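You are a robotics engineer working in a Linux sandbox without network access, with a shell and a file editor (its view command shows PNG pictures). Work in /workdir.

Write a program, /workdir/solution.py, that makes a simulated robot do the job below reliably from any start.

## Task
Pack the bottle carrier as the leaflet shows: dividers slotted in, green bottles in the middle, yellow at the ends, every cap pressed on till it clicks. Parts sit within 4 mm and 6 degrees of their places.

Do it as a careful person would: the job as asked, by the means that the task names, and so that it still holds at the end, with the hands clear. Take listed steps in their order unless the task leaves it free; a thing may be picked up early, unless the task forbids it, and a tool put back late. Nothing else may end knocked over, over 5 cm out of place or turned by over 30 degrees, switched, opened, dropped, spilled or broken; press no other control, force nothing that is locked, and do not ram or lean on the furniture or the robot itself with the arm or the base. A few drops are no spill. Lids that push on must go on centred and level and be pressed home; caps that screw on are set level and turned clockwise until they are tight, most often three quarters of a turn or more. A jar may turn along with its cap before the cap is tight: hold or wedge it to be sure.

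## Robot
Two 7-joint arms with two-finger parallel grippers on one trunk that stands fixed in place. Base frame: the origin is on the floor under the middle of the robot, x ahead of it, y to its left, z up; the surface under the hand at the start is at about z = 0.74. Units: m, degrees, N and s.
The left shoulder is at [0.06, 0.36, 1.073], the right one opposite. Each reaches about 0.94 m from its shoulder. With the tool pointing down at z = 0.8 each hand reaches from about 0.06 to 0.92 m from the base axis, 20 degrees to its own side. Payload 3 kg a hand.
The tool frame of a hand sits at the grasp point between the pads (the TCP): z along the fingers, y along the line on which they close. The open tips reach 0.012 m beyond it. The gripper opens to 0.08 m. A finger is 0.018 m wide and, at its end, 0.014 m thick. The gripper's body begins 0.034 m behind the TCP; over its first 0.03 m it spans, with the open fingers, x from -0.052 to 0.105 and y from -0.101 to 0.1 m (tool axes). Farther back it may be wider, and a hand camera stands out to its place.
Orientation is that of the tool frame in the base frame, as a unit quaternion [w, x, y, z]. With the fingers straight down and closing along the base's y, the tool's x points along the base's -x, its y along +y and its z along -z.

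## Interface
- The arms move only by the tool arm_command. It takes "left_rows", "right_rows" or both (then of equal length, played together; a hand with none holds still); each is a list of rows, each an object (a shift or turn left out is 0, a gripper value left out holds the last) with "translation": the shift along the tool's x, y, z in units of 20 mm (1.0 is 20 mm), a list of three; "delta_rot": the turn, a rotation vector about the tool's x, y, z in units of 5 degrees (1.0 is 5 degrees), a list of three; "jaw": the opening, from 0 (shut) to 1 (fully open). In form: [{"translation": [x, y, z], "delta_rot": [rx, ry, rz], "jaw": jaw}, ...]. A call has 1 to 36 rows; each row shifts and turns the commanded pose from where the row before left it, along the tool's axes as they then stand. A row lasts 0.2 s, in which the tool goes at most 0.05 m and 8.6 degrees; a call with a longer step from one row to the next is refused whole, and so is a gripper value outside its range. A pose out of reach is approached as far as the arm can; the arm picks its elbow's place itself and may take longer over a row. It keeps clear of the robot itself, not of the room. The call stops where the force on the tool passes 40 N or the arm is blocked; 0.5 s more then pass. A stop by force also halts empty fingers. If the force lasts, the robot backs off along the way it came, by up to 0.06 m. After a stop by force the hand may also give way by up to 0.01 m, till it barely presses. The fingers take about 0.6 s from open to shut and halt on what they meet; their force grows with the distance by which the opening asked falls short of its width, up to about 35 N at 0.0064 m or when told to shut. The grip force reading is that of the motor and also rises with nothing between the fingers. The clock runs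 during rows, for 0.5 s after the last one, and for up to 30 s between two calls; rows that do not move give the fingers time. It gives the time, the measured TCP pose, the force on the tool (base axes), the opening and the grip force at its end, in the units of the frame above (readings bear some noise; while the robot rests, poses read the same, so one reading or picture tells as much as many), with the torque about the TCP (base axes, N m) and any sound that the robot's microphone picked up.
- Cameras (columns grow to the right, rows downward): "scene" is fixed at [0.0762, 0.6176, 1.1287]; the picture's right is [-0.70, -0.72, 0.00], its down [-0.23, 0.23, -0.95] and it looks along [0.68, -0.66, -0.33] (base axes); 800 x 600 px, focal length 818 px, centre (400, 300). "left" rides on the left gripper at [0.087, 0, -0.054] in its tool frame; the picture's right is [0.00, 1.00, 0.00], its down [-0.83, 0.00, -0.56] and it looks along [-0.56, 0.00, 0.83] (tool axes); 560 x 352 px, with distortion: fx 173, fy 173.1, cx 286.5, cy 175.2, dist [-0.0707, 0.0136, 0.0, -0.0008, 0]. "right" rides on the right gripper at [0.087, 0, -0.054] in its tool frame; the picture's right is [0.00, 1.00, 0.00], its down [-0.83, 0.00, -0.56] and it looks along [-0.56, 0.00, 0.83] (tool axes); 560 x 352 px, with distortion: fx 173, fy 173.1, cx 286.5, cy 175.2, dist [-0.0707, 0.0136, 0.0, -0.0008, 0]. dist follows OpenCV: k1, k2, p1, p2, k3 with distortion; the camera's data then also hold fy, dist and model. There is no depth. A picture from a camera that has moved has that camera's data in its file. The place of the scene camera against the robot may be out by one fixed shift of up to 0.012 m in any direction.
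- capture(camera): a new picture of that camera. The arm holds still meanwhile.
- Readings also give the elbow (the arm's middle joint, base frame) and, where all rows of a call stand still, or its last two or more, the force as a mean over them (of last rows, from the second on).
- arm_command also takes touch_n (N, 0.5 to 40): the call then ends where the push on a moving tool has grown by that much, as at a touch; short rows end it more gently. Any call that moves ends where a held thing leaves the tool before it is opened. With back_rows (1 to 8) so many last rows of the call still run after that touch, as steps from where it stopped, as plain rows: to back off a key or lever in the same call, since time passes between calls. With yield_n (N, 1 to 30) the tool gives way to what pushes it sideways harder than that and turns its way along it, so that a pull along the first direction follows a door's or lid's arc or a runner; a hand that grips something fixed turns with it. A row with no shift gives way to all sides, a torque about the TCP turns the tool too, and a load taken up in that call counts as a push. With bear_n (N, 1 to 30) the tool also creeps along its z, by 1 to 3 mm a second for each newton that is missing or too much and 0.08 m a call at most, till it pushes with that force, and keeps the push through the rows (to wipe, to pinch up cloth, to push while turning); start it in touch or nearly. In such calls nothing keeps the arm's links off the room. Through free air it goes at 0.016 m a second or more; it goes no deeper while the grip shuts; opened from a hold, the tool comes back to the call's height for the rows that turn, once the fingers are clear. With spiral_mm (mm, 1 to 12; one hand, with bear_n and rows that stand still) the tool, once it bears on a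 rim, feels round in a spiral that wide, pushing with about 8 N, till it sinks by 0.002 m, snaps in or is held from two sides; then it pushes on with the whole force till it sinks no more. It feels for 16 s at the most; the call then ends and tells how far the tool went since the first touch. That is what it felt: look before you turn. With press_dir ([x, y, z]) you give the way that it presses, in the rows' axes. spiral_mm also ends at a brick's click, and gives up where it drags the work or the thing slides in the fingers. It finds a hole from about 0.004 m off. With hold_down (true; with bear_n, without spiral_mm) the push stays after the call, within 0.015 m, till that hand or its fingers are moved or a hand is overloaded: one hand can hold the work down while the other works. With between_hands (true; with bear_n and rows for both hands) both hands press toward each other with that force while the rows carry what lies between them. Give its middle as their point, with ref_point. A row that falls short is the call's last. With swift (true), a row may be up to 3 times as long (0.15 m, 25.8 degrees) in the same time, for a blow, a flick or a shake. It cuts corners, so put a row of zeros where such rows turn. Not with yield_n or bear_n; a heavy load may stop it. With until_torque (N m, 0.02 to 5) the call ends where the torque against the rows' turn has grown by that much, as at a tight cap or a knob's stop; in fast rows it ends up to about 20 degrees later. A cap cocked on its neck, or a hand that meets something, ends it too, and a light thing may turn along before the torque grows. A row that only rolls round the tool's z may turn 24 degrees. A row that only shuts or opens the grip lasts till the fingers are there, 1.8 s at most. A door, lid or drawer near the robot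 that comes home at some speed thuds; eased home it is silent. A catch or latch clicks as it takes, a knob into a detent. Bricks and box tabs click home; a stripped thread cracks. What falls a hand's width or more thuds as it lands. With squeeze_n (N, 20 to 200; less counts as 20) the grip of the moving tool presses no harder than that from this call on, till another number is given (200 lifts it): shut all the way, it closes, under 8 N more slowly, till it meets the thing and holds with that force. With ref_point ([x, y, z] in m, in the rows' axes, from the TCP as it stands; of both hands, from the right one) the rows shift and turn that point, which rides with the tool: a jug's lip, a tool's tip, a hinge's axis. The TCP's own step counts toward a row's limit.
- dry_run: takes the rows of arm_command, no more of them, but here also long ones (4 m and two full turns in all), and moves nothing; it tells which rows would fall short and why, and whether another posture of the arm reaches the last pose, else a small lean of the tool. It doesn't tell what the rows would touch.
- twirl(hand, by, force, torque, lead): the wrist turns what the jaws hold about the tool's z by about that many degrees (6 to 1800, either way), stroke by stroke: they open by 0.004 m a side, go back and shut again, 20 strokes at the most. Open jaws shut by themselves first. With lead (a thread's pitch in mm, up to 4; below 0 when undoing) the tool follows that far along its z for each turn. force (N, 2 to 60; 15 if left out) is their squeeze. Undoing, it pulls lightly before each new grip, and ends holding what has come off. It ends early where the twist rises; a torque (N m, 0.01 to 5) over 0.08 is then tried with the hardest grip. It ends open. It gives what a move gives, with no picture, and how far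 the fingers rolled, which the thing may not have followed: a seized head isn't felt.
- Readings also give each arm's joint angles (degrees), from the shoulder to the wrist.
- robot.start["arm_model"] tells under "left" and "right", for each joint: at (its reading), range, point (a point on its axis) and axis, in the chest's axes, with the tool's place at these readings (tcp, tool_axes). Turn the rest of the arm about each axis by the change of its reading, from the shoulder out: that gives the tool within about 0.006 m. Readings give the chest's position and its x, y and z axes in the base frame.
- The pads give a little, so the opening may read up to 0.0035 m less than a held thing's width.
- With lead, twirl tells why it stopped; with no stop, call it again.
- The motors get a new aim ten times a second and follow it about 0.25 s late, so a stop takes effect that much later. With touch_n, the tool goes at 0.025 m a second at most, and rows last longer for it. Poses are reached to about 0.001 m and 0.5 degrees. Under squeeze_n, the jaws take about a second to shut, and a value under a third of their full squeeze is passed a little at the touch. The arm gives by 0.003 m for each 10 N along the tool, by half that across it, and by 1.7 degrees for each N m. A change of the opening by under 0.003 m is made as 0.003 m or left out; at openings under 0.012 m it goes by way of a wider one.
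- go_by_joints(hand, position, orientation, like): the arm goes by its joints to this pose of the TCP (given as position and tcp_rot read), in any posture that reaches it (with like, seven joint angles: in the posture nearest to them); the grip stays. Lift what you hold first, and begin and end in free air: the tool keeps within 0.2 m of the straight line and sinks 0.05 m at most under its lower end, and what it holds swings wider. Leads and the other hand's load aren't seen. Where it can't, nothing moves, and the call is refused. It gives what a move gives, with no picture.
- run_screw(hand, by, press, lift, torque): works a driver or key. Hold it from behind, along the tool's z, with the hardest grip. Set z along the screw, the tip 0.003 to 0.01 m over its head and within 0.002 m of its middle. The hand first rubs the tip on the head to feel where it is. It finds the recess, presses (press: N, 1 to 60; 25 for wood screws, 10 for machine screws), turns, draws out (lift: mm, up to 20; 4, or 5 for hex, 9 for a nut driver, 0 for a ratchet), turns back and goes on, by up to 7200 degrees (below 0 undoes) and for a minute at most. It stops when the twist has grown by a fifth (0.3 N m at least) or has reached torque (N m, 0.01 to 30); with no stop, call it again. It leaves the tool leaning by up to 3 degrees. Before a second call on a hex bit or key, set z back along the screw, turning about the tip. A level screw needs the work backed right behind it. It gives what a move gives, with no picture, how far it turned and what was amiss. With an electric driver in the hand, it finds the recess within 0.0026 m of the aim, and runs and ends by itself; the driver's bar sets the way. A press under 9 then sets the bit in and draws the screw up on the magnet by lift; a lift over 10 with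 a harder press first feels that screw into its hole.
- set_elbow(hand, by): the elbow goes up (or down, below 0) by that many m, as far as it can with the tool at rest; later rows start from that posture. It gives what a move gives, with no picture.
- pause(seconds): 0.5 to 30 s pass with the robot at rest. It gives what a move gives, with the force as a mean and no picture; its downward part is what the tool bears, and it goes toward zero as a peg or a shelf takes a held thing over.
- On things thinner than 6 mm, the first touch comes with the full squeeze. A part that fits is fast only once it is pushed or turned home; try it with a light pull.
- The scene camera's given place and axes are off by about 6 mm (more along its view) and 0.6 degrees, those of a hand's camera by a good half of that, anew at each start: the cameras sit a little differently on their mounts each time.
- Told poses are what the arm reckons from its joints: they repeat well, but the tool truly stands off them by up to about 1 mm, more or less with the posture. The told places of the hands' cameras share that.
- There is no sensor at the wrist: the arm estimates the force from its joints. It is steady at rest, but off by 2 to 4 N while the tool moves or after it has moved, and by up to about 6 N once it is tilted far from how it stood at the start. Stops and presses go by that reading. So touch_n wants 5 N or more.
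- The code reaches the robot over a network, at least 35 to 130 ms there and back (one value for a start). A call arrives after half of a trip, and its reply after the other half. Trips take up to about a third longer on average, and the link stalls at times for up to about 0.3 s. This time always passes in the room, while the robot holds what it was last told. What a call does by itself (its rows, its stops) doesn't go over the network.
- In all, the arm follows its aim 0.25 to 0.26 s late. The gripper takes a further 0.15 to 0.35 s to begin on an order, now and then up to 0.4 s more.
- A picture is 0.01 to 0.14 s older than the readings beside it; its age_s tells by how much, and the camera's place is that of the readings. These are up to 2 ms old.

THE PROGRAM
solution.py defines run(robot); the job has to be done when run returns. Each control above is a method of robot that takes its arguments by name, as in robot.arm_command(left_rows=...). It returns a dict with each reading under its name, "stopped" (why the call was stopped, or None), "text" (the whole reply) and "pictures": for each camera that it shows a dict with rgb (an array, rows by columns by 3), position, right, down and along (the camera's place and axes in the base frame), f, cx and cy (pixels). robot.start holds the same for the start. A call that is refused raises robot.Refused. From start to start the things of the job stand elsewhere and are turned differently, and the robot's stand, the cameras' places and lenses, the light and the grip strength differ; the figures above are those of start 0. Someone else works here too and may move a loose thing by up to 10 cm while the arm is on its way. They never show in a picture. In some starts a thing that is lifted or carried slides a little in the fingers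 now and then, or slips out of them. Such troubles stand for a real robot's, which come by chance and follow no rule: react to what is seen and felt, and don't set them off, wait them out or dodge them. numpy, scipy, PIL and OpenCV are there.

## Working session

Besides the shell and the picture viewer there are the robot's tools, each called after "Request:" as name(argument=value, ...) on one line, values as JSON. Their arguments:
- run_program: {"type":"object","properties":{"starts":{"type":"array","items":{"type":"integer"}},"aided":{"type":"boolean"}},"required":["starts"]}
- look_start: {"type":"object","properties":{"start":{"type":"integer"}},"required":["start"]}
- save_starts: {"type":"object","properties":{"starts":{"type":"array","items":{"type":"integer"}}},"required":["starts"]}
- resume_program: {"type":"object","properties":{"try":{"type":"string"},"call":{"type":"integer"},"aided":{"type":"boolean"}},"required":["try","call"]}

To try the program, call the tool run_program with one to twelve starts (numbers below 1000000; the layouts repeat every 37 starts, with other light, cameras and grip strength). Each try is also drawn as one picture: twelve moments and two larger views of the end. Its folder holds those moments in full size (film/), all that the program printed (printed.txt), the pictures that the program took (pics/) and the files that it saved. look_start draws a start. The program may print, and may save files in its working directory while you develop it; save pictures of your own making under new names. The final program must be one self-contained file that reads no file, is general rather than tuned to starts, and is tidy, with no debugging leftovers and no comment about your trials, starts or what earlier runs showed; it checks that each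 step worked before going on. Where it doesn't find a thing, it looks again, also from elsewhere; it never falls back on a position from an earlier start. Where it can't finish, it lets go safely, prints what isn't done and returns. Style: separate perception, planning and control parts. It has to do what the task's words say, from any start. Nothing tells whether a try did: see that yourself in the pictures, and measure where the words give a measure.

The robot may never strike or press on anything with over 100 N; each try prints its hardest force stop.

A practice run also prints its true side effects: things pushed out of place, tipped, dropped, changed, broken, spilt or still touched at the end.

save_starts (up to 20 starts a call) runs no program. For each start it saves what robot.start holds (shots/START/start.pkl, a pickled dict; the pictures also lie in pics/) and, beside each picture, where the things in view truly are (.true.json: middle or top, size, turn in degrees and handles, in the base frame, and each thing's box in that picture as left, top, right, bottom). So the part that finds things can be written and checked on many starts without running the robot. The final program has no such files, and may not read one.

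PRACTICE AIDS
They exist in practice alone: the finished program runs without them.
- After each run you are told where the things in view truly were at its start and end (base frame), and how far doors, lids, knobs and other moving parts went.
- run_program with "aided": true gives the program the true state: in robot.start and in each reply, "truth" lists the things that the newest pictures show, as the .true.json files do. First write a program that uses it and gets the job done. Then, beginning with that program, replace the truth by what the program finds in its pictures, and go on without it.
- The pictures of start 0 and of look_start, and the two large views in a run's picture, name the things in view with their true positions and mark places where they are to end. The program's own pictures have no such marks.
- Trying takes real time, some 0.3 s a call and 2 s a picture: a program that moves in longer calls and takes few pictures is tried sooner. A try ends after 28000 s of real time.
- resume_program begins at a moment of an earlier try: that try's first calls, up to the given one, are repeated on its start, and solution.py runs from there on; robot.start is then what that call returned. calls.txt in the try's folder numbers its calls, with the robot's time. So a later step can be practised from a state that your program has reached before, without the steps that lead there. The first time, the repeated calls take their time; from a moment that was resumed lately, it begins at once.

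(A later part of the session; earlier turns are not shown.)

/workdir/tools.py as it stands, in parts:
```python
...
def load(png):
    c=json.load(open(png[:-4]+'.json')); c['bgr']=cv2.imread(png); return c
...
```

```bash
cd /workdir && wc -l src/*.py && cat src/50_job.py
```

```text
  198 src/10_basics.py
  180 src/20_views.py
  180 src/21_outlines.py
  118 src/22_search.py
  254 src/24_scene.py
  490 src/30_planning.py
  193 src/40_control.py
  419 src/50_job.py
 2032 total


# ======================================================================================
# The job
# ======================================================================================

PATIENCE = 45          # steps in a row that may add nothing to the carrier; a setback counts as five
HOVER = 0.042          # of the TCP over a cap or a neck when its place is measured
BOTTLE_PLAY = 0.01     # how far the neck of a packed bottle can be drawn before the carrier follows
# Viewpoints of the left hand (x, y, z, yaw); those of the right hand are their mirror images.
VIEWPOINTS = ((0.68, 0.03, 1.02, 0), (0.74, 0.20, 1.03, 0), (0.70, 0.40, 1.03, 0), (0.42, 0.33, 1.05, 0))
MORE_VIEWPOINTS = ((0.52, 0.10, 1.00, 0), (0.72, 0.14, 0.98, -90), (0.76, 0.32, 0.98, -70), (0.56, 0.36, 0.98, 40))
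# Where to aim, in mm beside the place that is seen, each time a part has not gone in.
INSERT_OFFSETS = ((0, 0), (0, 0), (1.5, 0), (-1.5, 0), (0, 2), (0, -2))
CAP_OFFSETS = ((0, 0), (1.2, 0), (-1.2, 0), (0.6, 1.1), (0.6, -1.1), (-0.6, 1.1), (-0.6, -1.1), (2.4, 0), (-2.4, 0))


class Job:
    def __init__(self, robot):
        self.arms = {arm.side: arm for arm in (Arm(robot, "left"), Arm(robot, "right"))}
        self.scene = Scene()
        self.calibrated = self.surveyed = self.inspected = False
        self.rack_pulled = self.rack_returned = self.carrier_placed = False
        self.second_try = None         # the seat that a held part is brought to once more after a setback

    # ---- Looking

    def rest(self, arm):
        if np.linalg.norm(arm.aim.at - rest_pose(arm.side).at) > 0.02:
            arm.travel(rest_pose(arm.side))

    def use(self, side):
        """The arm of this side, with the other one out of its way."""
        self.rest(self.arms[-side])
        return self.arms[side]

    def look_from(self, side, pose):
        arm = self.use(side)
        arm.travel(within_reach(side, pose))
        return arm.look()

    def look_round(self, viewpoints, sides=(1, -1)):
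        return [self.look_from(side, Pose.hand((x, side * y, z), side * yaw))
                for side in sides for x, y, z, yaw in viewpoints]

    def look_at_carrier(self, side, height):
        """Two views from above, at right angles to each other."""
        return [self.look_from(side, Pose.hand(self.scene.carrier.pose.at + offset, yaw).at_height(height))
                for offset, yaw in (((0.06, 0, 0), 0), ((0, -0.02 * side, 0), -90 * side))]

    def look_from_aside(self, arm):
        """What the other hand sees of this hand's load and of the carrier."""
        other = self.arms[-arm.side]
        other.travel(side_viewpoint(other.side, arm.held), FULL_OPENING)
        return other.look()

    def calibrate(self):
        carrier = self.scene.carrier
        views = [arm.look() for arm in self.arms.values()]
        if search_carrier(views)[1] < 0.2:
            views += self.look_round(VIEWPOINTS[:2])
        carrier.pose = search_carrier(views)[0]
        for side, arm in self.arms.items():
            views = self.look_at_carrier(side, 0.965)
            carrier.pose = search_carrier(views)[0]
            carrier.pose, fit = calibrate_hand_camera(arm.camera, views + self.look_round(VIEWPOINTS, [side]), carrier)
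            if fit.support < 0.8:
                arm.camera.mount = MOUNT
                raise Setback("the carrier was not seen clearly")
        self.calibrated = True

    def survey(self):
        """Find everything anew. The work goes on without a part that stays unseen, for as long as it can."""
        scene = self.scene
        views = self.look_round(VIEWPOINTS)
        missing = read_scene(scene, views)
        if missing:
            missing = read_scene(scene, views + self.look_round(MORE_VIEWPOINTS))
        if {"carrier", "rack"} & set(missing):
            raise Setback("not found: " + ", ".join(NAMES[kind] for kind in missing))
        scene.homes = scene.homes or {"carrier": scene.carrier.pose, "rack": scene.rack.pose}
        self.surveyed = True

    def find_carrier_again(self, arm):
        """Look for the carrier from further away; the work cannot go on as planned if it has moved much."""
        scene, before = self.scene, self.scene.carrier.pose
        views = [self.look_from(arm.side, Pose.hand(before.at + offset, 0).at_height(1.08))
                 for offset in ((0.08, 0, 0), (0.04, 0.14 * arm.side, 0))]
        if not find_carrier(scene, views) or distance(before, scene.carrier.pose) > 0.008:
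            raise Setback("the carrier is not where it was")

    def follow_carrier(self, arm, view):
        """Correct the carrier's pose, from this view if it bears out what is known."""
        scene, back = self.scene, arm.aim
        pose = carrier_in(scene, [view], [arm.held] if arm.load else [])
        if pose and distance(pose, scene.carrier.pose) < 0.004:
            scene.carrier.pose = pose
        else:
            self.find_carrier_again(arm)
            arm.travel(back)

    def check_load(self, arm, view, doubted):
        """Correct how the load lies in the hand."""
        if arm.load.kind in DIVIDERS:
            pose = measure_from_aside(self.scene, self.look_from_aside(arm), arm.held, arm.pose, doubted)
        else:
            pose = measure_held(view, arm.held, arm.pose, doubted)
        if pose:
            arm.load.pose = arm.pose.inverse() * pose

    def inspect(self):
        """Make sure that the carrier stands packed, with a cap over every cell."""
        scene = self.scene
        views = self.look_at_carrier(1 if scene.carrier.pose.at[1] > 0 else -1, 1.04)
        if not find_carrier(scene, views):
            raise Setback("the carrier is not where it was")
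        for seat in scene.seats:
            if seat.kind == "cap" and not seen_in_seat(scene, seat, views):
                seat.filled = False
        if scene.open_seats():
            raise Setback("a cap is not seen on its bottle")
        self.inspected = True

    # ---- Taking, putting down and sliding

    def come_over(self, pick, thing):
        """Bring the open fingers over a thing and check from close by where it is; gives the corrected pick."""
        scene, arm = self.scene, self.use(pick.side)
        grip = thing.pose.inverse() * pick.tool
        scene.failed_picks.append(pick)
        views = []
        if thing.kind in DIVIDERS:
            views.append(self.look_from(arm.side, Pose.hand(thing.pose.at, wrap(thing.pose.yaw, 0, 180))
                                        .at_height(CLEAR_HEIGHT + 0.02)))
        arm.travel(pick.tool.at_height(carry_height(pick.tool)), opening_to_pick(thing, pick.tool))
        views.append(arm.look())
        found = track_carrier(scene, views) if thing is scene.carrier else locate(scene, thing, views)
        if found and thing.kind == "cap":
            arm.lower((thing.pose * grip).at_height(TABLE + CAP_HEIGHT + HOVER))
            found = locate(scene, thing, [arm.look()])
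        if not found:
            raise Setback(f"the {NAMES[thing.kind]} is not where it was")
        return pick._replace(tool=thing.pose * grip)

    def get_hold(self, pick, thing):
        arm = self.arms[pick.side]
        arm.lower(pick.tool)
        arm.grip(thing)
        self.scene.failed_picks.pop()
        return arm

    def take(self, pick, thing):
        arm = self.get_hold(self.come_over(pick, thing), thing)
        arm.load = as_gripped(arm.pose, thing)
        self.scene.remove(thing)
        arm.rise()
        return arm

    def put_down(self, arm, reserved=()):
        """Put the load on a free spot of the table, or a divider back into the rack."""
        scene, kind = self.scene, arm.load.kind
        if kind in DIVIDERS:
            put = put_option(arm.side, arm.load, scene.racked[-1].pose, scene.loose, margin=LEAST_MARGIN)
        else:
            put = plan_parking(scene, arm.side, arm.pose, arm.load, reserved)
        if put.tool is None:
            raise Setback(f"there is no free spot for the {NAMES[kind]}")
        self.use(arm.side).travel(put.tool.shifted(z=RACK_HEIGHT))
        if arm.push(put.tool, GENTLE) > 0.012:
            raise Setback(f"something is in the way of the {NAMES[kind]}")
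        thing = arm.load.moved_to(put.tool * arm.load.pose)
        arm.release()
        if kind not in DIVIDERS:
            scene.loose.append(thing)
            if not locate(scene, thing, [arm.look()]):
                raise Setback(f"the {NAMES[kind]} is not where it was put")

    def clear_away(self, things, reserved=()):
        """Move one of these things, or one that is in their way, to a free spot."""
        plan = plan_clearing(self.scene, things)
        if plan is None:
            self.carrier_placed = False
            raise Setback("a part cannot be gripped where it is")
        pick, thing = plan
        self.second_try = None
        self.put_down(self.take(pick, thing), [*reserved, *things, thing])

    def stand_up(self, thing):
        """Tip a fallen thing up, after making room or bringing it to a better spot if need be."""
        if (thing.kind, thing.tipped) == ("cap", LYING):
            find_open_end(thing, self.look_from(1 if thing.pose.at[1] > 0 else -1, end_viewpoint(thing)))
        pick = plan_tipping(self.scene, thing)
        if pick.cost > 3:
            return self.clear_away([thing])
        if pick.blockers:
            return self.clear_away(pick.blockers, [thing, thing.moved_to(Pose(wrist_at(pick.side, pick.tool)))])
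        arm, pick = self.arms[pick.side], self.come_over(pick, thing)
        path = tipping_path(thing, pick.tool, 18)
        if not arm.can_reach(*path):
            raise Setback(f"the {arm.name} arm cannot tip the {NAMES[thing.kind]} up")
        self.get_hold(pick, thing)
        if not arm.try_move(*path, touch_n=2 * GENTLE):
            reached = np.argmin([np.linalg.norm(pose.at - arm.pose.at) for pose in path])
            arm.try_move(*path[reached::-1])
        elif thing.kind in BOTTLES:
            arm.push(path[-1], GENTLE)
        self.surveyed = False
        arm.release()

    def slide(self, slide, body):
        """Carry out a slide of the carrier or the rack; False if something had to be cleared away first."""
        scene = self.scene
        if slide.blockers:
            self.clear_away(slide.blockers, [body.moved_to(body.pose.shifted(*slide.shift))])
            return False
        if slide.handle is None:
            return True
        arm = self.get_hold(self.come_over(slide.pick, slide.handle), slide.handle)
        slack = BOTTLE_PLAY * unit(slide.shift) * (slide.handle.kind in BOTTLES)
        start = arm.pose.at + slack
        arm.try_move(arm.aim.shifted(*(slide.shift + slack)), step=SLOW_STEP, touch_n=2 * GENTLE)
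        moved = body.pose.shifted(*((arm.pose.at - start) * [1, 1, 0]))
        arm.release()
        if body is scene.carrier:
            body.pose = moved
            self.follow_carrier(arm, arm.look())
        else:
            scene.move_rack(moved)
        if np.linalg.norm(arm.pose.xy - (start + slide.shift)[:2]) > 0.01:
            raise Setback(f"the {NAMES[body.kind]} did not slide all the way")
        return True

    # ---- Putting parts in

    def insert(self, arm, seat, tool):
        """Lower a divider into its slots or a bottle into its cell; False if it does not go in."""
        depth, board = CARRIER_HEIGHT - CARRIER_FLOOR, seat.kind in DIVIDERS
        for tries, offset in enumerate(INSERT_OFFSETS):
            arm.travel(tool.shifted(z=depth + 0.05) if board else tool.at_height(carry_height(tool, arm.load)))
            view = arm.look()
            self.follow_carrier(arm, view)
            self.check_load(arm, view, doubted=tries > 0)
            tool = tool_for(self.scene.seated(seat).pose.nudged((*offset, 0, 0, 0, 0)), arm.load, tool)
            if not arm.try_move(tool.at_height(arm.aim.at[2]), tool.shifted(z=depth + 0.01), touch_n=GENTLE):
                continue
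            arm.settle(tool.shifted(z=depth + 0.004), 0.0004 if board else 0.001)
            left = arm.push(tool, GENTLE)
            if 0.003 < left < 0.02:
                left = arm.push(tool, 2 * GENTLE)
            if left < 0.007:
                seat.filled = True
                arm.release()
                return True
        return False

    def put_cap_on(self, arm, seat, tool):
        """Set a cap on its neck, let go, and press it home; False if it does not go over the neck."""
        clicks = arm.clicks
        for tries, offset in enumerate(CAP_OFFSETS):
            bottle = Thing("green", self.scene.seated(seat).pose.at_height(TABLE + CARRIER_FLOOR))
            arm.travel(tool_for(Pose(bottle.pose.world(UP * BOTTLE_HEIGHT)), arm.load, tool)
                       .at_height(TABLE + CARRIER_FLOOR + BOTTLE_HEIGHT + HOVER))
            view = arm.look()
            self.check_load(arm, view, doubted=tries > 0)
            mouth = locate_neck(view, bottle, [arm.held])
            if mouth is None:
                self.find_carrier_again(arm)
                continue
            tool = tool_for(Pose(mouth), arm.load, tool).nudged((*offset, 0, 0, 0, 0))
            arm.settle(tool.shifted(z=0.003))
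            home = tool.shifted(z=-CAP_OVERLAP)
            left = arm.push(home, GENTLE)
            if 0.004 < left < 0.012:
                left = arm.push(home, 2 * GENTLE)
            if left < -0.004:
                raise Setback("the cap has met no bottle")
            if left < 0.005:
                seat.filled, seat.clicked = True, arm.clicks > clicks
                arm.release()
                self.press_home(arm, seat, mouth)
                return True
        return False

    def press_home(self, arm, seat, place):
        """Press on the top of a cap with the shut fingertips till it clicks."""
        cap = self.scene.seated(seat)
        tool = Pose.hand((*place[:2], cap.pose.at[2] + CAP_HEIGHT + FINGERTIP), arm.aim.yaw)
        clicks = arm.clicks
        arm.shut_empty()
        for force in (FIRM, FIRM + 5):
            arm.travel(tool.shifted(z=0.006))
            left = arm.push(tool, force, 0.026)
            seat.clicked |= arm.clicks > clicks
            arm.rise()
            if left < -0.004:
                seat.filled = seat.clicked = False
                raise Setback("a cap is not on its bottle")
            if seat.clicked:
                return
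        raise Setback("a cap does not click")

    def deliver(self, arm, seat):
        scene, kind = self.scene, arm.load.kind
        put = put_option(arm.side, arm.load, scene.seated(seat).pose, seat_obstacles(scene, seat), margin=LEAST_MARGIN)
        if put.tool is None or not (self.put_cap_on if kind == "cap" else self.insert)(arm, seat, put.tool):
            raise Setback(f"the {NAMES[kind]} does not go to its place")

    def transfer(self, things, seats):
        plan = plan_transfer(self.scene, things, seats)
        if plan is None:
            return self.clear_away(things)
        pick, thing, seat = plan
        if pick.blockers:
            return self.clear_away(pick.blockers, [thing])
        self.second_try = seat
        self.deliver(self.take(pick, thing), seat)

    # ---- The order of the work

    def divider_step(self, seat):
        """The rack is pulled within reach if need be, and pushed back before its last divider is taken."""
        scene = self.scene
        if not self.rack_pulled:
            pull = plan_rack_pull(scene)
            if pull.shift is None:
                raise Setback("the dividers are out of reach")
            making_way = plan_work_spot(scene, pull.shift)
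            if making_way.handle:
                self.slide(making_way, scene.carrier)
            else:
                self.rack_pulled = self.slide(pull, scene.rack)
        elif len(scene.racked) == 1 and not self.rack_returned:
            self.rack_returned = self.slide(plan_rack_return(scene), scene.rack)
        else:
            self.transfer(scene.racked[-1:], [seat])

    def carrier_step(self):
        """The carrier goes to its spot for the packing; if it has had to make room far from home, it moves again."""
        scene = self.scene
        slide = plan_packing_spot(scene)
        if self.slide(slide, scene.carrier):
            away = distance(scene.carrier.pose, scene.homes["carrier"])
            self.carrier_placed = slide.handle is None or away < HOME_RADIUS + 0.004

    def part_step(self, kind):
        """The bottles or caps that stand go in first; those that have fallen over are stood up after them."""
        things = [thing for thing in self.scene.loose if thing.kind == kind]
        standing = [thing for thing in things if not thing.tipped]
        if not things:
            raise Setback(f"not found: {NAMES[kind]}")
        if standing:
            self.transfer(standing, self.scene.open_seats(kind))
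        else:
            self.stand_up(things[0])

    def step(self):
        """Do the next thing that is due."""
        scene = self.scene
        seat = next(iter(scene.open_seats()), None)
        unclicked = next((seat for seat in scene.seats if not seat.done), None)
        holder = next((arm for arm in self.arms.values() if arm.load), None)
        if not self.calibrated:
            self.calibrate()
        elif holder and self.second_try:
            seat, self.second_try = self.second_try, None
            self.deliver(holder, seat)
        elif holder:
            self.put_down(holder)
        elif not self.surveyed:
            self.survey()
        elif seat and seat.kind in DIVIDERS:
            self.divider_step(seat)
        elif not self.carrier_placed:
            self.carrier_step()
        elif seat:
            self.part_step(seat.kind)
        elif unclicked:
            place = scene.seated(unclicked).pose.at
            self.press_home(self.use(1 if place[1] > 0 else -1), unclicked, place)
        else:
            self.inspect()

    def work(self):
        best, patience = 0, PATIENCE
        while not self.inspected and patience > 0:
            try:
                self.step()
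                patience -= 1
            except Setback as setback:
                print(f"Looking again: {setback}.")
                self.surveyed = False
                patience -= 5
            done = sum(seat.done for seat in self.scene.seats)
            if done > best:
                best, patience = done, PATIENCE

    def finish(self):
        """Let go of whatever is held, take the hands away, and tell how the job stands."""
        for arm in self.arms.values():
            with suppress(Setback):
                if arm.load:
                    self.put_down(arm)
            with suppress(Setback):
                if arm.load:
                    arm.let_down()
                self.rest(arm)
        left = Counter(NAMES[seat.kind] for seat in self.scene.seats if not seat.done)
        if left:
            print("Not done: " + ", ".join(f"{count} x {name}" for name, count in left.items()) + ".")
        else:
            print("The carrier is packed." if self.inspected else "Not done: the last check of the packed carrier.")


def run(robot):
    job = Job(robot)
    try:
        job.work()
    finally:
        job.finish()
```

```bash
cd /workdir && cat src/40_control.py; ls runs/045_start27/pics | head; ls runs/045_start27/film; cat dev_tail.py
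```

```text
# ======================================================================================
# Control
# ======================================================================================

TRAVEL_STEP, SLOW_STEP, LAST_STEP, TURN_STEP = 0.04, 0.015, 0.004, 8.0       # per row
ROWS_PER_CALL = 36
GENTLE, FIRM = 7.0, 30.0                                                     # pushes in N
SOFT_SQUEEZE, FULL_SQUEEZE = 20, 200
SHOULDER_TURN_EMPTY, SHOULDER_TURN_LOADED = 65, 130                          # from which on it is unwound


class Arm:
    """Moves one arm, and keeps track of the pose that its rows have commanded and of what it holds."""

    def __init__(self, robot, name):
        self.robot, self.name = robot, name
        self.side = 1 if name == "left" else -1
        self.reply = robot.start
        self.aim = self.pose
        self.posture = self.reading("joint angles")
        self.load = None       # the held thing, with its pose in the tool's frame
        self.width = 0.0       # of what the fingers were last shut on
        self.clicks = 0
        self.camera = Camera(robot.start["pictures"][name])

    def reading(self, what):
        return self.reply[f"{self.name}_{what}"]

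    @property
    def pose(self):
        axes = Rotation.from_quat(np.roll(self.reading("tcp_rot"), -1)).as_matrix()
        return Pose(np.array(self.reading("position")), axes)

    @property
    def opening(self):
        return self.reading("gripper_width")

    @property
    def held(self):
        """The load, with its pose in the base frame."""
        return self.load.moved_to(self.pose * self.load.pose)

    def view_of(self, picture):
        return View(self.camera, picture, self.reading("position"), self.opening)

    def look(self):
        return self.view_of(self.robot.capture(camera=self.name)["pictures"][self.name])

    def _path(self, start, end, step):
        """Poses from start to end; the turn about the vertical goes the way that the wrist allows."""
        first, last = (wrap(pose.yaw, wrist_centre(self.side, pose.at)) for pose in (start, end))
        rest = turn(z=-first) @ start.axes
        lean = turn_between(rest, turn(z=-last) @ end.axes)
        length = np.linalg.norm(end.at - start.at)
        angle = abs(last - first) + np.linalg.norm(lean)
        count = max(1, int(np.ceil(max(length / step, angle / TURN_STEP) - 1e-6)))
        shares = np.linspace(0, 1, count + 1)[1:]
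        if length / count > 2 * LAST_STEP:
            shares = np.insert(shares, -1, 1 - LAST_STEP / length)
        return [Pose(start.at + s * (end.at - start.at), turn(z=first + s * (last - first)) @ rest @ turn(*(s * lean)))
                for s in shares]

    def _order(self, control, **arguments):
        """Call a control and keep the reckoned aim near the readings; False if the arm did not get to it."""
        try:
            self.reply = control(**arguments)
        except self.robot.Refused as refusal:
            self.aim = self.pose
            raise Setback(f"a move of the {self.name} arm was refused: {refusal}") from refusal
        self.clicks += any(sound in str(self.reply.get("heard")) for sound in ("snap", "click"))
        pose = self.pose
        miss, twist = pose.at - self.aim.at, turn_between(self.aim.axes, pose.axes)
        pressing = np.linalg.norm(self.reading("ft_force")) >= GENTLE
        arrived = (not self.reply["stopped"] and "out of reach" not in self.reply["text"]
                   and (pressing or np.linalg.norm(miss) < 0.015))
        if not arrived:
            self.aim = pose
        elif not pressing:
            self.aim = Pose(self.aim.at + 0.4 * miss, self.aim.axes @ turn(*(0.4 * twist)))
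        if self.load and (self.opening < self.width / 3 or "left the tool" in self.reply["text"]):
            kind, self.load = self.load.kind, None
            raise Setback(f"the {NAMES[kind]} slipped out of the {self.name} hand")
        return arrived

    def _send(self, rows, **options):
        return self._order(self.robot.arm_command, **{f"{self.name}_rows": rows}, **options)

    def _rows(self, poses):
        return [{"translation": (start.local(end.at) / 0.02).tolist(),
                 "delta_rot": (turn_between(start.axes, end.axes) / 5).tolist()}
                for start, end in zip([self.aim, *poses], poses)]

    def can_reach(self, *goals):
        return "short" not in self.robot.dry_run(**{f"{self.name}_rows": self._rows(goals)})["text"]

    def try_move(self, *goals, step=TRAVEL_STEP, opening=None, **options):
        """Go through the goals in straight lines; False if stopped on the way."""
        poses = []
        for goal in goals:
            poses += self._path(poses[-1] if poses else self.aim, goal, step)
        for first in range(0, len(poses), ROWS_PER_CALL):
            stretch = poses[first:first + ROWS_PER_CALL]
            rows, self.aim = self._rows(stretch), stretch[-1]
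            if opening is not None:
                rows[0]["jaw"] = opening / FULL_OPENING
            if not self._send(rows, **options):
                return False
        return True

    def move(self, *goals, tries=1, **options):
        """As try_move, but it has to work; further tries are for an arm that has only fallen short."""
        for _ in range(tries):
            if self.try_move(*goals, **options):
                return
            if self.reply["stopped"]:
                break
        raise Setback(f"the {self.name} arm was stopped: {self.reply['stopped'] or 'out of reach'}")

    def rise(self):
        """Go straight up till the hand and its load pass over everything."""
        height = carry_height(self.aim, self.load)
        if self.aim.at[2] < height - 0.003:
            self.move(self.aim.at_height(height), step=SLOW_STEP, tries=12)

    def unwind(self):
        """The shoulder winds up toward its end stop as the arm works; at the rest pose it is turned back."""
        self.move(rest_pose(self.side), tries=4)
        self._order(self.robot.go_by_joints, hand=self.name, position=self.reading("position"),
                    orientation=self.reading("tcp_rot"), like=self.posture)

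    def travel(self, goal, opening=None):
        """Go up, across, and down to the goal, feeling for a touch on the way down."""
        self.rise()
        above = goal.at_height(max(goal.at[2], carry_height(goal, self.load)))
        direct = strain(self.side, *self._path(self.aim, above, TRAVEL_STEP)) < np.inf
        detour = [] if direct else [drawn_in(self.side, pose) for pose in (self.aim, above)]
        arrived = self.try_move(*detour, above, opening=opening)
        if self.reply["stopped"]:
            raise Setback(f"the {self.name} arm was stopped: {self.reply['stopped']}")
        wound = abs(self.reading("joint angles")[0]) > (SHOULDER_TURN_LOADED if self.load else SHOULDER_TURN_EMPTY)
        if wound or not arrived:
            self.unwind()
            self.move(above, opening=opening)
        if goal.at[2] < above.at[2] - 0.001:
            self.lower(goal)

    def lower(self, goal):
        self.move(goal, step=SLOW_STEP, touch_n=GENTLE + 1)

    def settle(self, goal, tolerance=0.0003):
        """Come down on the goal in short steps, again and again until the reading agrees sideways."""
        bias = np.zeros(3)
        for _ in range(4):
            self.move(goal.shifted(*(bias + 0.005 * UP)), goal.shifted(*bias), step=0.005)
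            miss = (goal.at - self.pose.at) * [1, 1, 0]
            if np.linalg.norm(miss) < tolerance:
                break
            bias = 0.4 * miss

    def push(self, goal, force, beyond=0.008):
        """Go down to and past the goal until the push has grown to this force; gives the height left above it."""
        near = goal.shifted(z=0.006)
        if self.aim.at[2] < near.at[2] + 0.015 or self.try_move(near, step=LAST_STEP, touch_n=force):
            self.try_move(goal.shifted(z=-beyond), step=LAST_STEP / 2, touch_n=force)
        return self.pose.at[2] - goal.at[2]

    def set_opening(self, *openings, **options):
        return self._send([{"jaw": opening / FULL_OPENING} for opening in openings], **options)

    def grip(self, thing):
        """Shut the fingers, softly while they centre the thing; open them again if they do not meet it."""
        self.width = grip_width(thing, self.pose)
        nearly_shut = [] if thing.kind in BOXES else [self.width + 0.003]
        self.set_opening(*nearly_shut, 0.0, squeeze_n=SOFT_SQUEEZE)
        if not (self.set_opening(0.0, squeeze_n=FULL_SQUEEZE) and -0.002 < self.opening - self.width < 0.007):
            self.set_opening(opening_to_pick(thing, self.pose))
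            raise Setback(f"the {self.name} hand did not get hold of the {NAMES[thing.kind]}")

    def shut_empty(self):
        self.set_opening(0.0)
        if self.opening > 0.005:
            self.set_opening(FULL_OPENING)
            raise Setback(f"something stayed between the fingers of the {self.name} hand")

    def release(self):
        self.load = None
        self.set_opening(opening_to_release(self.width))
        self.rise()

    def let_down(self):
        """Lower the load where it is until something bears it, and let go."""
        self.try_move(self.aim.at_height(TABLE), step=SLOW_STEP, touch_n=GENTLE)
        self.release()
000_left.json
000_left.png
000_right.json
000_right.png
000_scene.json
000_scene.png
001_left.json
001_left.png
002_right.json
002_right.png
00_0s.png
01_39s.png
02_97s.png
03_179s.png
04_251s.png
05_348s.png
06_487s.png
07_669s.png
08_878s.png
09_1091s.png
10_1276s.png
11_1417s.png


# ---------------- dev only
import pickle, traceback
np.set_printoptions(precision=1,suppress=True,linewidth=200)
LOG=[]; STATE={'truth':None,'prev':None,'n':0}
LF=open('log.txt','w')
def log(*a): print(*a,file=LF,flush=True)
def both(*a): print(*a); log(*a)
def tpose(x): return np.array(x['centre'])
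def _look(self):
    g=self.robot.capture(camera=self.name); T=g.get('truth'); STATE['n']+=1
    p=g['pictures'][self.name]
    LOG.append((self.name,p,self.reading('position'),self.opening,(self.camera.mount.at,self.camera.mount.axes),self.camera.cast,T,
                (self.load.kind,self.load.pose.at,self.load.pose.axes) if self.load else None))
    line=f'  look {len(LOG)-1} call {STATE["n"]} {self.name} {self.pose.at*1e3} yaw {self.pose.yaw:.0f} j {self.reading("joint angles")[0]:.0f}'
    if T:
        held=None
        if self.load:
            h=self.held; held=min(range(len(T)),key=lambda i:np.linalg.norm(tpose(T[i])-h.middle)); x=T[held]
            if np.linalg.norm(tpose(x)-h.middle)<0.03: line+=f' held[{held}] true-believed {(tpose(x)-h.middle)@self.pose.axes*1e3} tilt {x["tilt"]} ({h.pose.tilt:.1f})'
            else: held=None
        P=STATE['truth']
        if P and len(P)==len(T):
            for i,(a,b) in enumerate(zip(P,T)):
                d=np.linalg.norm(tpose(a)-tpose(b))
                if i!=held and a['name']==b['name'] and d>0.0035: line+=f'\n      moved [{i}] {b["name"]} {tpose(a)*1e3}->{tpose(b)*1e3} tilt {b["tilt"]} yaw {b["yaw"]}'
        STATE['truth']=T
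    log(line)
    return self.view_of(p)
Arm.look=_look
_send0=Arm._send
def _send(self,rows,**o):
    STATE['n']+=1
    try: return _send0(self,rows,**o)
    finally:
        r=self.reply
        ex=[l for l in r['text'].split('\n') if not any(l.startswith(k) for k in ('t:','left_','right_','chest','left joint','right joint','truth'))]
        if r['stopped'] or r.get('heard') or 'out of reach' in r['text']:
            log(f'    call {STATE["n"]} t={r["t"]} {self.name} {o} at {self.pose.at*1e3} F {np.array(self.reading("ft_force"))} w {self.opening} {str(ex).split('; the commanded')[0].replace('the force on the tool changed by as much as was asked','touch')[:200]} {r.get('heard') or ''}')
Arm._send=_send
_grip=Arm.grip
def _g(self,kind):
    try: return _grip(self,kind)
    finally: log(f'    grip {kind.kind} w {self.opening} at {self.pose.at*1e3} F {self.reading("gripper_force")}')
Arm.grip=_g
def near_truth(th):
    T=STATE['truth']
    if not T: return ''
    x=min(T,key=lambda x:np.linalg.norm(tpose(x)-th.middle)); d=tpose(x)-th.middle
    return f'true-est {d*1e3} dyaw {wrap(x["yaw"]+90-th.pose.yaw,0,180):.1f}' if np.linalg.norm(d)<0.03 else ''
_refine=refine
def refine(*a,**k):
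    r=_refine(*a,**k); STATE['fit']=r[1]; return r
def fitinfo(): f=STATE['fit']; return f'sup {f.support:.2f} n {f.count} weak {f.weakest:.2f} v {f.values}'
def trace(name,info):
    f=globals()[name]
    def g(*a,**k):
        r=f(*a,**k); log('   ',name,info(r,*a,**k)); return r
    globals()[name]=g
trace('locate',lambda r,s,t,v:f'{t.kind} {r} {fitinfo()} {near_truth(t)}')
trace('carrier_in',lambda r,s,*a,**k:f'{fitinfo()} '+(f'{r.xy*1e3} {r.yaw:.1f}' if r else 'None'))
trace('locate_neck',lambda r,v,b,f:f'{fitinfo()} '+(near_truth(b.moved_to(Pose(r-UP*BOTTLE_HEIGHT))) if r is not None else 'None'))
def moved(h,r,t): return f'change(tool) {(r.at-h.pose.at)@t.axes*1e3} turn {turn_between(h.pose.axes,r.axes)} '+near_truth(h.moved_to(r)) if r is not None else 'None'
trace('measure_held',lambda r,v,h,t,*o:f'{h.kind} {fitinfo()} '+moved(h,r,t))
trace('measure_from_aside',lambda r,s,v,h,t,d:moved(h,r,t))
trace('seen_in_seat',lambda r,s,seat,v:f'{desc(seat)} {r} {fitinfo()}')
trace('read_scene',lambda r,s,v:f'missing {r} carrier {s.carrier.pose.xy*1e3} rack {s.rack.pose.xy*1e3} {s.rack.pose.yaw:.1f} '+' '.join(desc(t) for t in s.loose))
trace('plan_parking',lambda r,*a:desc(r) if r.tool else None)
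trace('calibrate_hand_camera',lambda r,*a:f'{r[1].support:.2f} {r[1].values}')
def desc(x):
    if isinstance(x,Thing): return f'{x.kind}{x.footing.xy*1e3}'+(f'<{x.tipped} yaw {x.pose.yaw:.0f}>' if x.tipped else '')
    if isinstance(x,Arm): return x.name
    if isinstance(x,Seat): return f'seat:{x.kind}{x.place.xy*1e3}'
    if isinstance(x,Option): return f'opt({x.cost:.1f},{x.side},yaw {x.tool.yaw:.0f},lean {180-x.tool.tilt:.0f})'
    if isinstance(x,Slide): return f'slide({x.cost:.1f},{None if x.shift is None else x.shift*1e3},{[desc(b) for b in x.blockers]})'
    if isinstance(x,(list,frozenset,tuple)): return str([desc(b) for b in x])
    if isinstance(x,Pose): return f'yaw {x.yaw:.0f} lean {180-x.tilt:.0f}'
    return str(x)
def step_trace(name):
    f=getattr(Job,name)
    def g(self,*a,**k):
        log(f'{name} [call {STATE["n"]}]',*map(desc,a))
        try: return f(self,*a,**k)
        except Setback as e:
            if not getattr(e,'told',0): e.told=1; both(f'!! call {STATE["n"]} look {len(LOG)-1} in {name}: {e}')
            raise
    setattr(Job,name,g)
for n in ('calibrate','survey','take','clear_away','put_down','slide','insert','put_cap_on','press_home','inspect','deliver','stand_up'): step_trace(n)
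_push=Arm.push
def _p(self,goal,force,*a):
    r=_push(self,goal,force,*a); log(f'    push {force} left {r*1e3:.1f} side {(self.pose.at-goal.at)[:2]*1e3}'); return r
Arm.push=_p
PATIENCE=25
def run(robot):
    job=Job(robot)
    try:
        try: job.work()
        finally: job.finish()
    except Exception: both(traceback.format_exc())
    finally:
        both('calls',STATE['n'],'looks',len(LOG)); pickle.dump(LOG,open('log.pkl','wb'))
_foe=find_open_end
def find_open_end(c,v):
    y=c.pose.yaw; _foe(c,v); log('    find_open_end',round(y),'->',round(c.pose.yaw),[(x['yaw'],x['tilt']) for x in STATE['truth'] or [] if np.linalg.norm(tpose(x)-c.middle)<0.02])
_unw=Arm.unwind
def _u(self):
    j=self.reading('joint angles')[0]; STATE['n']+=1; _unw(self); log(f'    unwind {self.name} {j} -> {self.reading("joint angles")} load {bool(self.load)} {self.reply["stopped"]}')
Arm.unwind=_u
```

View /workdir/runs/045_start27/film.png

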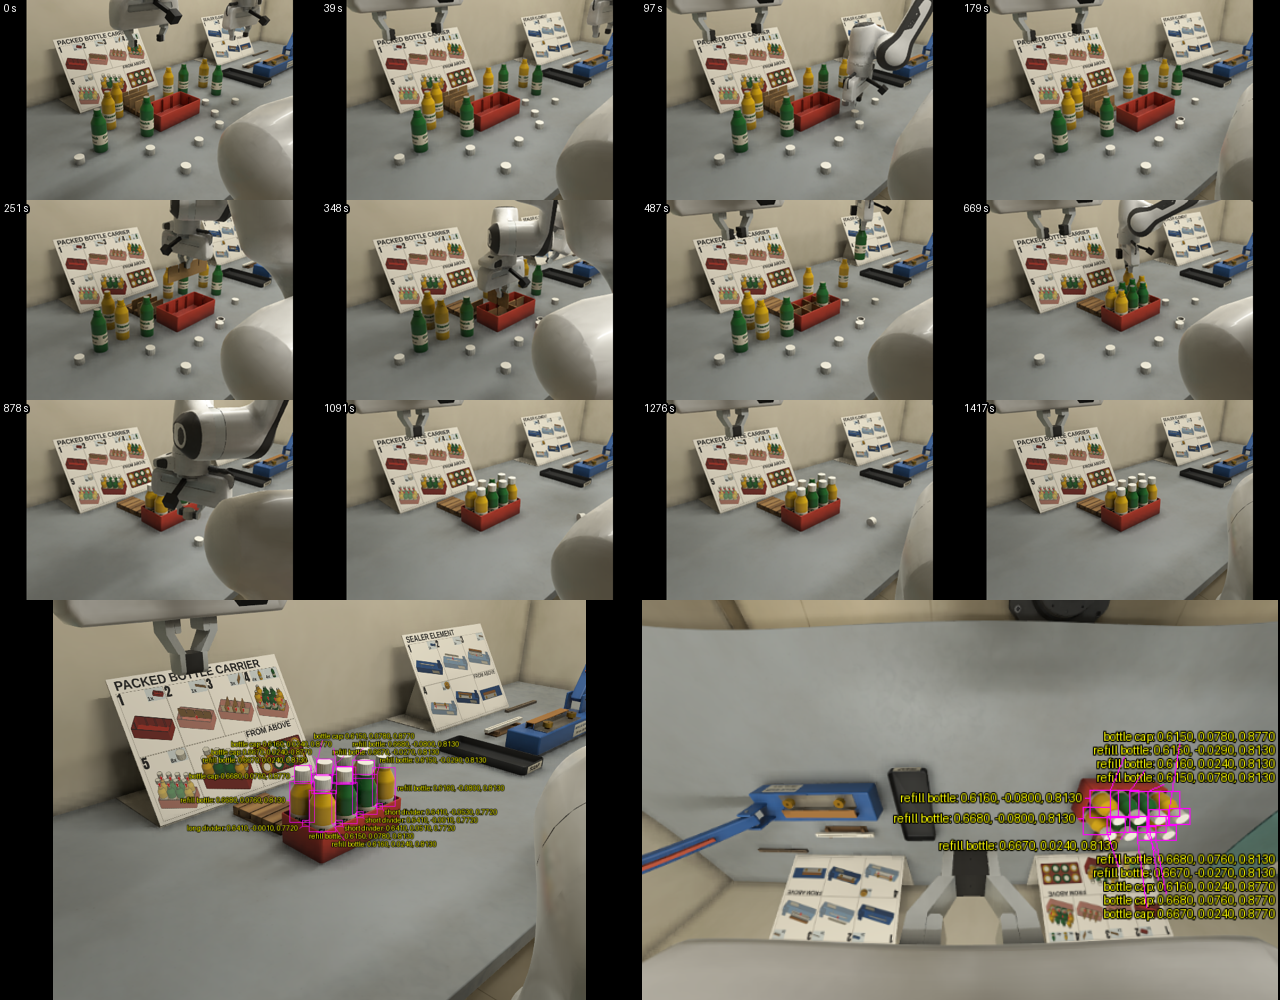

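```bash
cd /workdir && python3 - <<'E'
import json,glob,numpy as np
np.set_printoptions(precision=3,suppress=True,linewidth=200)
calls=[l.split() for l in open('runs/045_start27/calls.txt')]
caps=[c for c in calls if c[3]=='capture']
fs=sorted(f for f in glob.glob('runs/045_start27/pics/*.json') if '/000_' not in f)
print(len(caps),len(fs)); print(json.load(open(fs[0])))
for c,f in zip(caps,fs):
    if float(c[1])>980:
        j=json.load(open(f)); print(c[0],c[1],f.split('/')[-1],np.array(j['position']),np.array(j['along']),np.array(j['right']))
print([ (c[0],c[1],c[3]) for c in calls if c[3] not in('capture','arm_command')])
E
```

```text
156 156
{'position': [0.4498, 0.2048, 1.1378], 'right': [0.0012, 1.0, -0.0006], 'down': [0.8269, -0.0007, 0.5624], 'along': [0.5624, -0.0012, -0.8269], 'f': 173.0, 'cx': 286.5, 'cy': 175.2, 'fy': 173.1, 'dist': [-0.0707, 0.0136, 0.0, -0.0008, 0], 'model': 'radial', 'age_s': 0.133}
482 983.3 533_right.json [ 0.406 -0.139  0.978] [ 0.49   0.279 -0.826] [-0.495  0.869 -0.001]
484 988.9 535_right.json [ 0.407 -0.14   0.857] [ 0.488  0.279 -0.827] [-0.497  0.868 -0.001]
494 1014.4 545_right.json [ 0.325 -0.2    0.979] [ 0.561 -0.003 -0.828] [ 0.004  1.    -0.001]
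496 1018.0 547_right.json [ 0.4   -0.221  1.027] [-0.1   -0.163 -0.982] [-0.866  0.5    0.005]
498 1023.7 549_right.json [ 0.4   -0.222  0.903] [-0.093 -0.165 -0.982] [-0.864  0.503 -0.003]
511 1052.7 563_left.json [0.595 0.032 1.073] [ 0.561  0.001 -0.828] [-0.001  1.     0.001]
513 1055.4 565_left.json [0.654 0.202 1.083] [ 0.56  -0.001 -0.828] [ 0.002  1.    -0.   ]
515 1057.5 567_left.json [0.615 0.401 1.084] [ 0.56  -0.002 -0.829] [ 0.002  1.    -0.001]
517 1060.0 569_left.json [0.334 0.331 1.103] [ 0.564 -0.001 -0.826] [ 0.     1.    -0.001]
520 1065.1 572_right.json [ 0.592 -0.031  1.073] [ 0.56  -0.004 -0.829] [-0.     1.    -0.004]
522 1067.0 574_right.json [ 0.652 -0.201  1.083] [ 0.56  -0.003 -0.829] [ 0.     1.    -0.003]
524 1069.2 576_right.json [ 0.612 -0.402  1.082] [ 0.566  0.003 -0.824] [0.    1.    0.004]
526 1071.7 578_right.json [ 0.332 -0.331  1.103] [ 0.561  0.002 -0.828] [0.001 1.    0.004]
536 1109.7 589_left.json [0.595 0.031 1.074] [ 0.564 -0.001 -0.826] [ 0.001  1.    -0.   ]
538 1111.6 591_left.json [0.654 0.202 1.083] [ 0.563 -0.001 -0.826] [ 0.     1.    -0.001]
540 1113.7 593_left.json [0.614 0.401 1.083] [ 0.564 -0.001 -0.826] [ 0.  1. -0.]
542 1116.2 595_left.json [0.334 0.331 1.104] [ 0.559  0.001 -0.829] [-0.001  1.     0.   ]
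545 1121.5 598_right.json [ 0.592 -0.031  1.073] [ 0.56  -0.002 -0.829] [0.004 1.    0.   ]
547 1123.5 600_right.json [ 0.652 -0.202  1.083] [ 0.561  0.001 -0.828] [0.002 1.    0.002]
549 1125.8 602_right.json [ 0.613 -0.402  1.083] [ 0.561  0.001 -0.828] [0.002 1.    0.002]
551 1128.3 604_right.json [ 0.332 -0.331  1.103] [ 0.562 -0.003 -0.827] [ 0.001  1.    -0.004]
553 1147.9 606_right.json [ 0.296 -0.367  0.979] [ 0.325  0.456 -0.829] [-0.815  0.58   0.   ]
555 1149.2 609_right.json [ 0.348 -0.305  0.979] [ 0.288  0.48  -0.828] [-0.858  0.513 -0.001]
557 1154.9 611_right.json [ 0.351 -0.306  0.857] [ 0.27   0.489 -0.829] [-0.875  0.484 -0.   ]
567 1179.5 621_right.json [ 0.451 -0.208  0.978] [-0.005  0.567 -0.824] [-1.    -0.005  0.003]
574 1199.4 628_left.json [0.594 0.033 1.073] [ 0.558  0.001 -0.83 ] [-0.001  1.     0.   ]
576 1202.1 630_left.json [0.655 0.2   1.084] [ 0.558  0.001 -0.83 ] [-0.001  1.     0.001]
578 1204.2 632_left.json [0.615 0.401 1.083] [ 0.56  -0.001 -0.829] [ 0.     1.    -0.002]
580 1206.7 634_left.json [0.334 0.332 1.102] [ 0.564 -0.001 -0.826] [-0.     1.    -0.002]
586 1220.7 641_right.json [ 0.591 -0.03   1.071] [ 0.562 -0.002 -0.827] [ 0.001  1.    -0.001]
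588 1222.6 643_right.json [ 0.651 -0.201  1.082] [ 0.562 -0.001 -0.827] [ 0.002  1.    -0.   ]
590 1224.8 645_right.json [ 0.612 -0.4    1.083] [ 0.562 -0.001 -0.827] [ 0.001  1.    -0.001]
592 1227.5 647_right.json [ 0.332 -0.332  1.104] [ 0.558  0.002 -0.83 ] [-0.006  1.    -0.002]
599 1260.2 654_left.json [0.594 0.031 1.072] [ 0.564 -0.001 -0.826] [ 0.     1.    -0.001]
601 1262.0 656_left.json [0.653 0.202 1.084] [ 0.563 -0.001 -0.826] [-0.     1.    -0.002]
603 1264.3 658_left.json [0.615 0.401 1.084] [ 0.56   0.002 -0.829] [-0.001  1.     0.002]
605 1267.6 660_left.json [0.335 0.331 1.104] [ 0.56   0.001 -0.829] [0.    1.    0.002]
611 1281.7 667_right.json [ 0.592 -0.03   1.073] [ 0.562 -0.001 -0.827] [-0.002  1.    -0.002]
613 1283.6 669_right.json [ 0.651 -0.2    1.082] [ 0.561 -0.    -0.828] [-0.002  1.    -0.002]
615 1285.8 671_right.json [ 0.612 -0.401  1.083] [ 0.562 -0.001 -0.827] [-0.002  1.    -0.002]
617 1288.4 673_right.json [ 0.332 -0.33   1.103] [ 0.562 -0.001 -0.827] [-0.001  1.    -0.002]
619 1306.5 675_right.json [ 0.442 -0.286  0.978] [ 0.029  0.559 -0.828] [-0.999  0.054  0.001]
621 1308.8 677_right.json [ 0.451 -0.14   1.027] [ 0.003 -0.185 -0.983] [-1.    -0.019  0.001]
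623 1314.6 679_right.json [ 0.45  -0.139  0.903] [-0.    -0.185 -0.983] [-1.    -0.001  0.001]
636 1344.7 693_left.json [0.594 0.032 1.074] [ 0.564 -0.001 -0.826] [0.002 1.    0.   ]
638 1347.3 695_left.json [0.654 0.201 1.083] [ 0.563 -0.001 -0.827] [0.002 1.    0.   ]
640 1349.5 697_left.json [0.614 0.401 1.083] [ 0.562 -0.001 -0.827] [0.002 1.    0.   ]
642 1352.7 699_left.json [0.334 0.331 1.104] [ 0.559 -0.001 -0.829] [ 0.001  1.    -0.   ]
645 1357.8 702_right.json [ 0.592 -0.031  1.072] [ 0.563 -0.002 -0.826] [-0.002  1.    -0.003]
647 1359.8 704_right.json [ 0.652 -0.202  1.083] [ 0.559  0.003 -0.829] [0.    1.    0.003]
649 1362.1 706_right.json [ 0.611 -0.401  1.083] [ 0.559  0.003 -0.829] [-0.     1.     0.003]
651 1364.6 708_right.json [ 0.331 -0.33   1.103] [ 0.56  -0.004 -0.828] [ 0.001  1.    -0.004]
653 1371.8 710_right.json [ 0.426 -0.231  0.978] [ 0.144  0.542 -0.828] [-0.966  0.259  0.002]
655 1377.5 712_right.json [ 0.425 -0.232  0.857] [ 0.145  0.542 -0.828] [-0.966  0.26   0.002]
661 1389.0 718_right.json [ 0.605 -0.09   0.978] [ 0.398  0.397 -0.827] [-0.706  0.709  0.   ]
675 1409.7 732_right.json [ 0.614 -0.003  1.092] [ 0.563  0.003 -0.827] [-0.001  1.     0.003]
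677 1412.9 734_right.json [ 0.642 -0.069  1.093] [-0.009  0.56  -0.829] [-1.    -0.006  0.007]
[('499', '1023.8', 'dry_run'), ('508', '1048.4', 'go_by_joints'), ('529', '1096.2', 'go_by_joints'), ('533', '1105.3', 'go_by_joints'), ('570', '1189.3', 'go_by_joints'), ('584', '1217.2', 'go_by_joints'), ('595', '1250.8', 'go_by_joints'), ('609', '1278.1', 'go_by_joints'), ('624', '1314.7', 'dry_run'), ('633', '1339.7', 'go_by_joints')]
```

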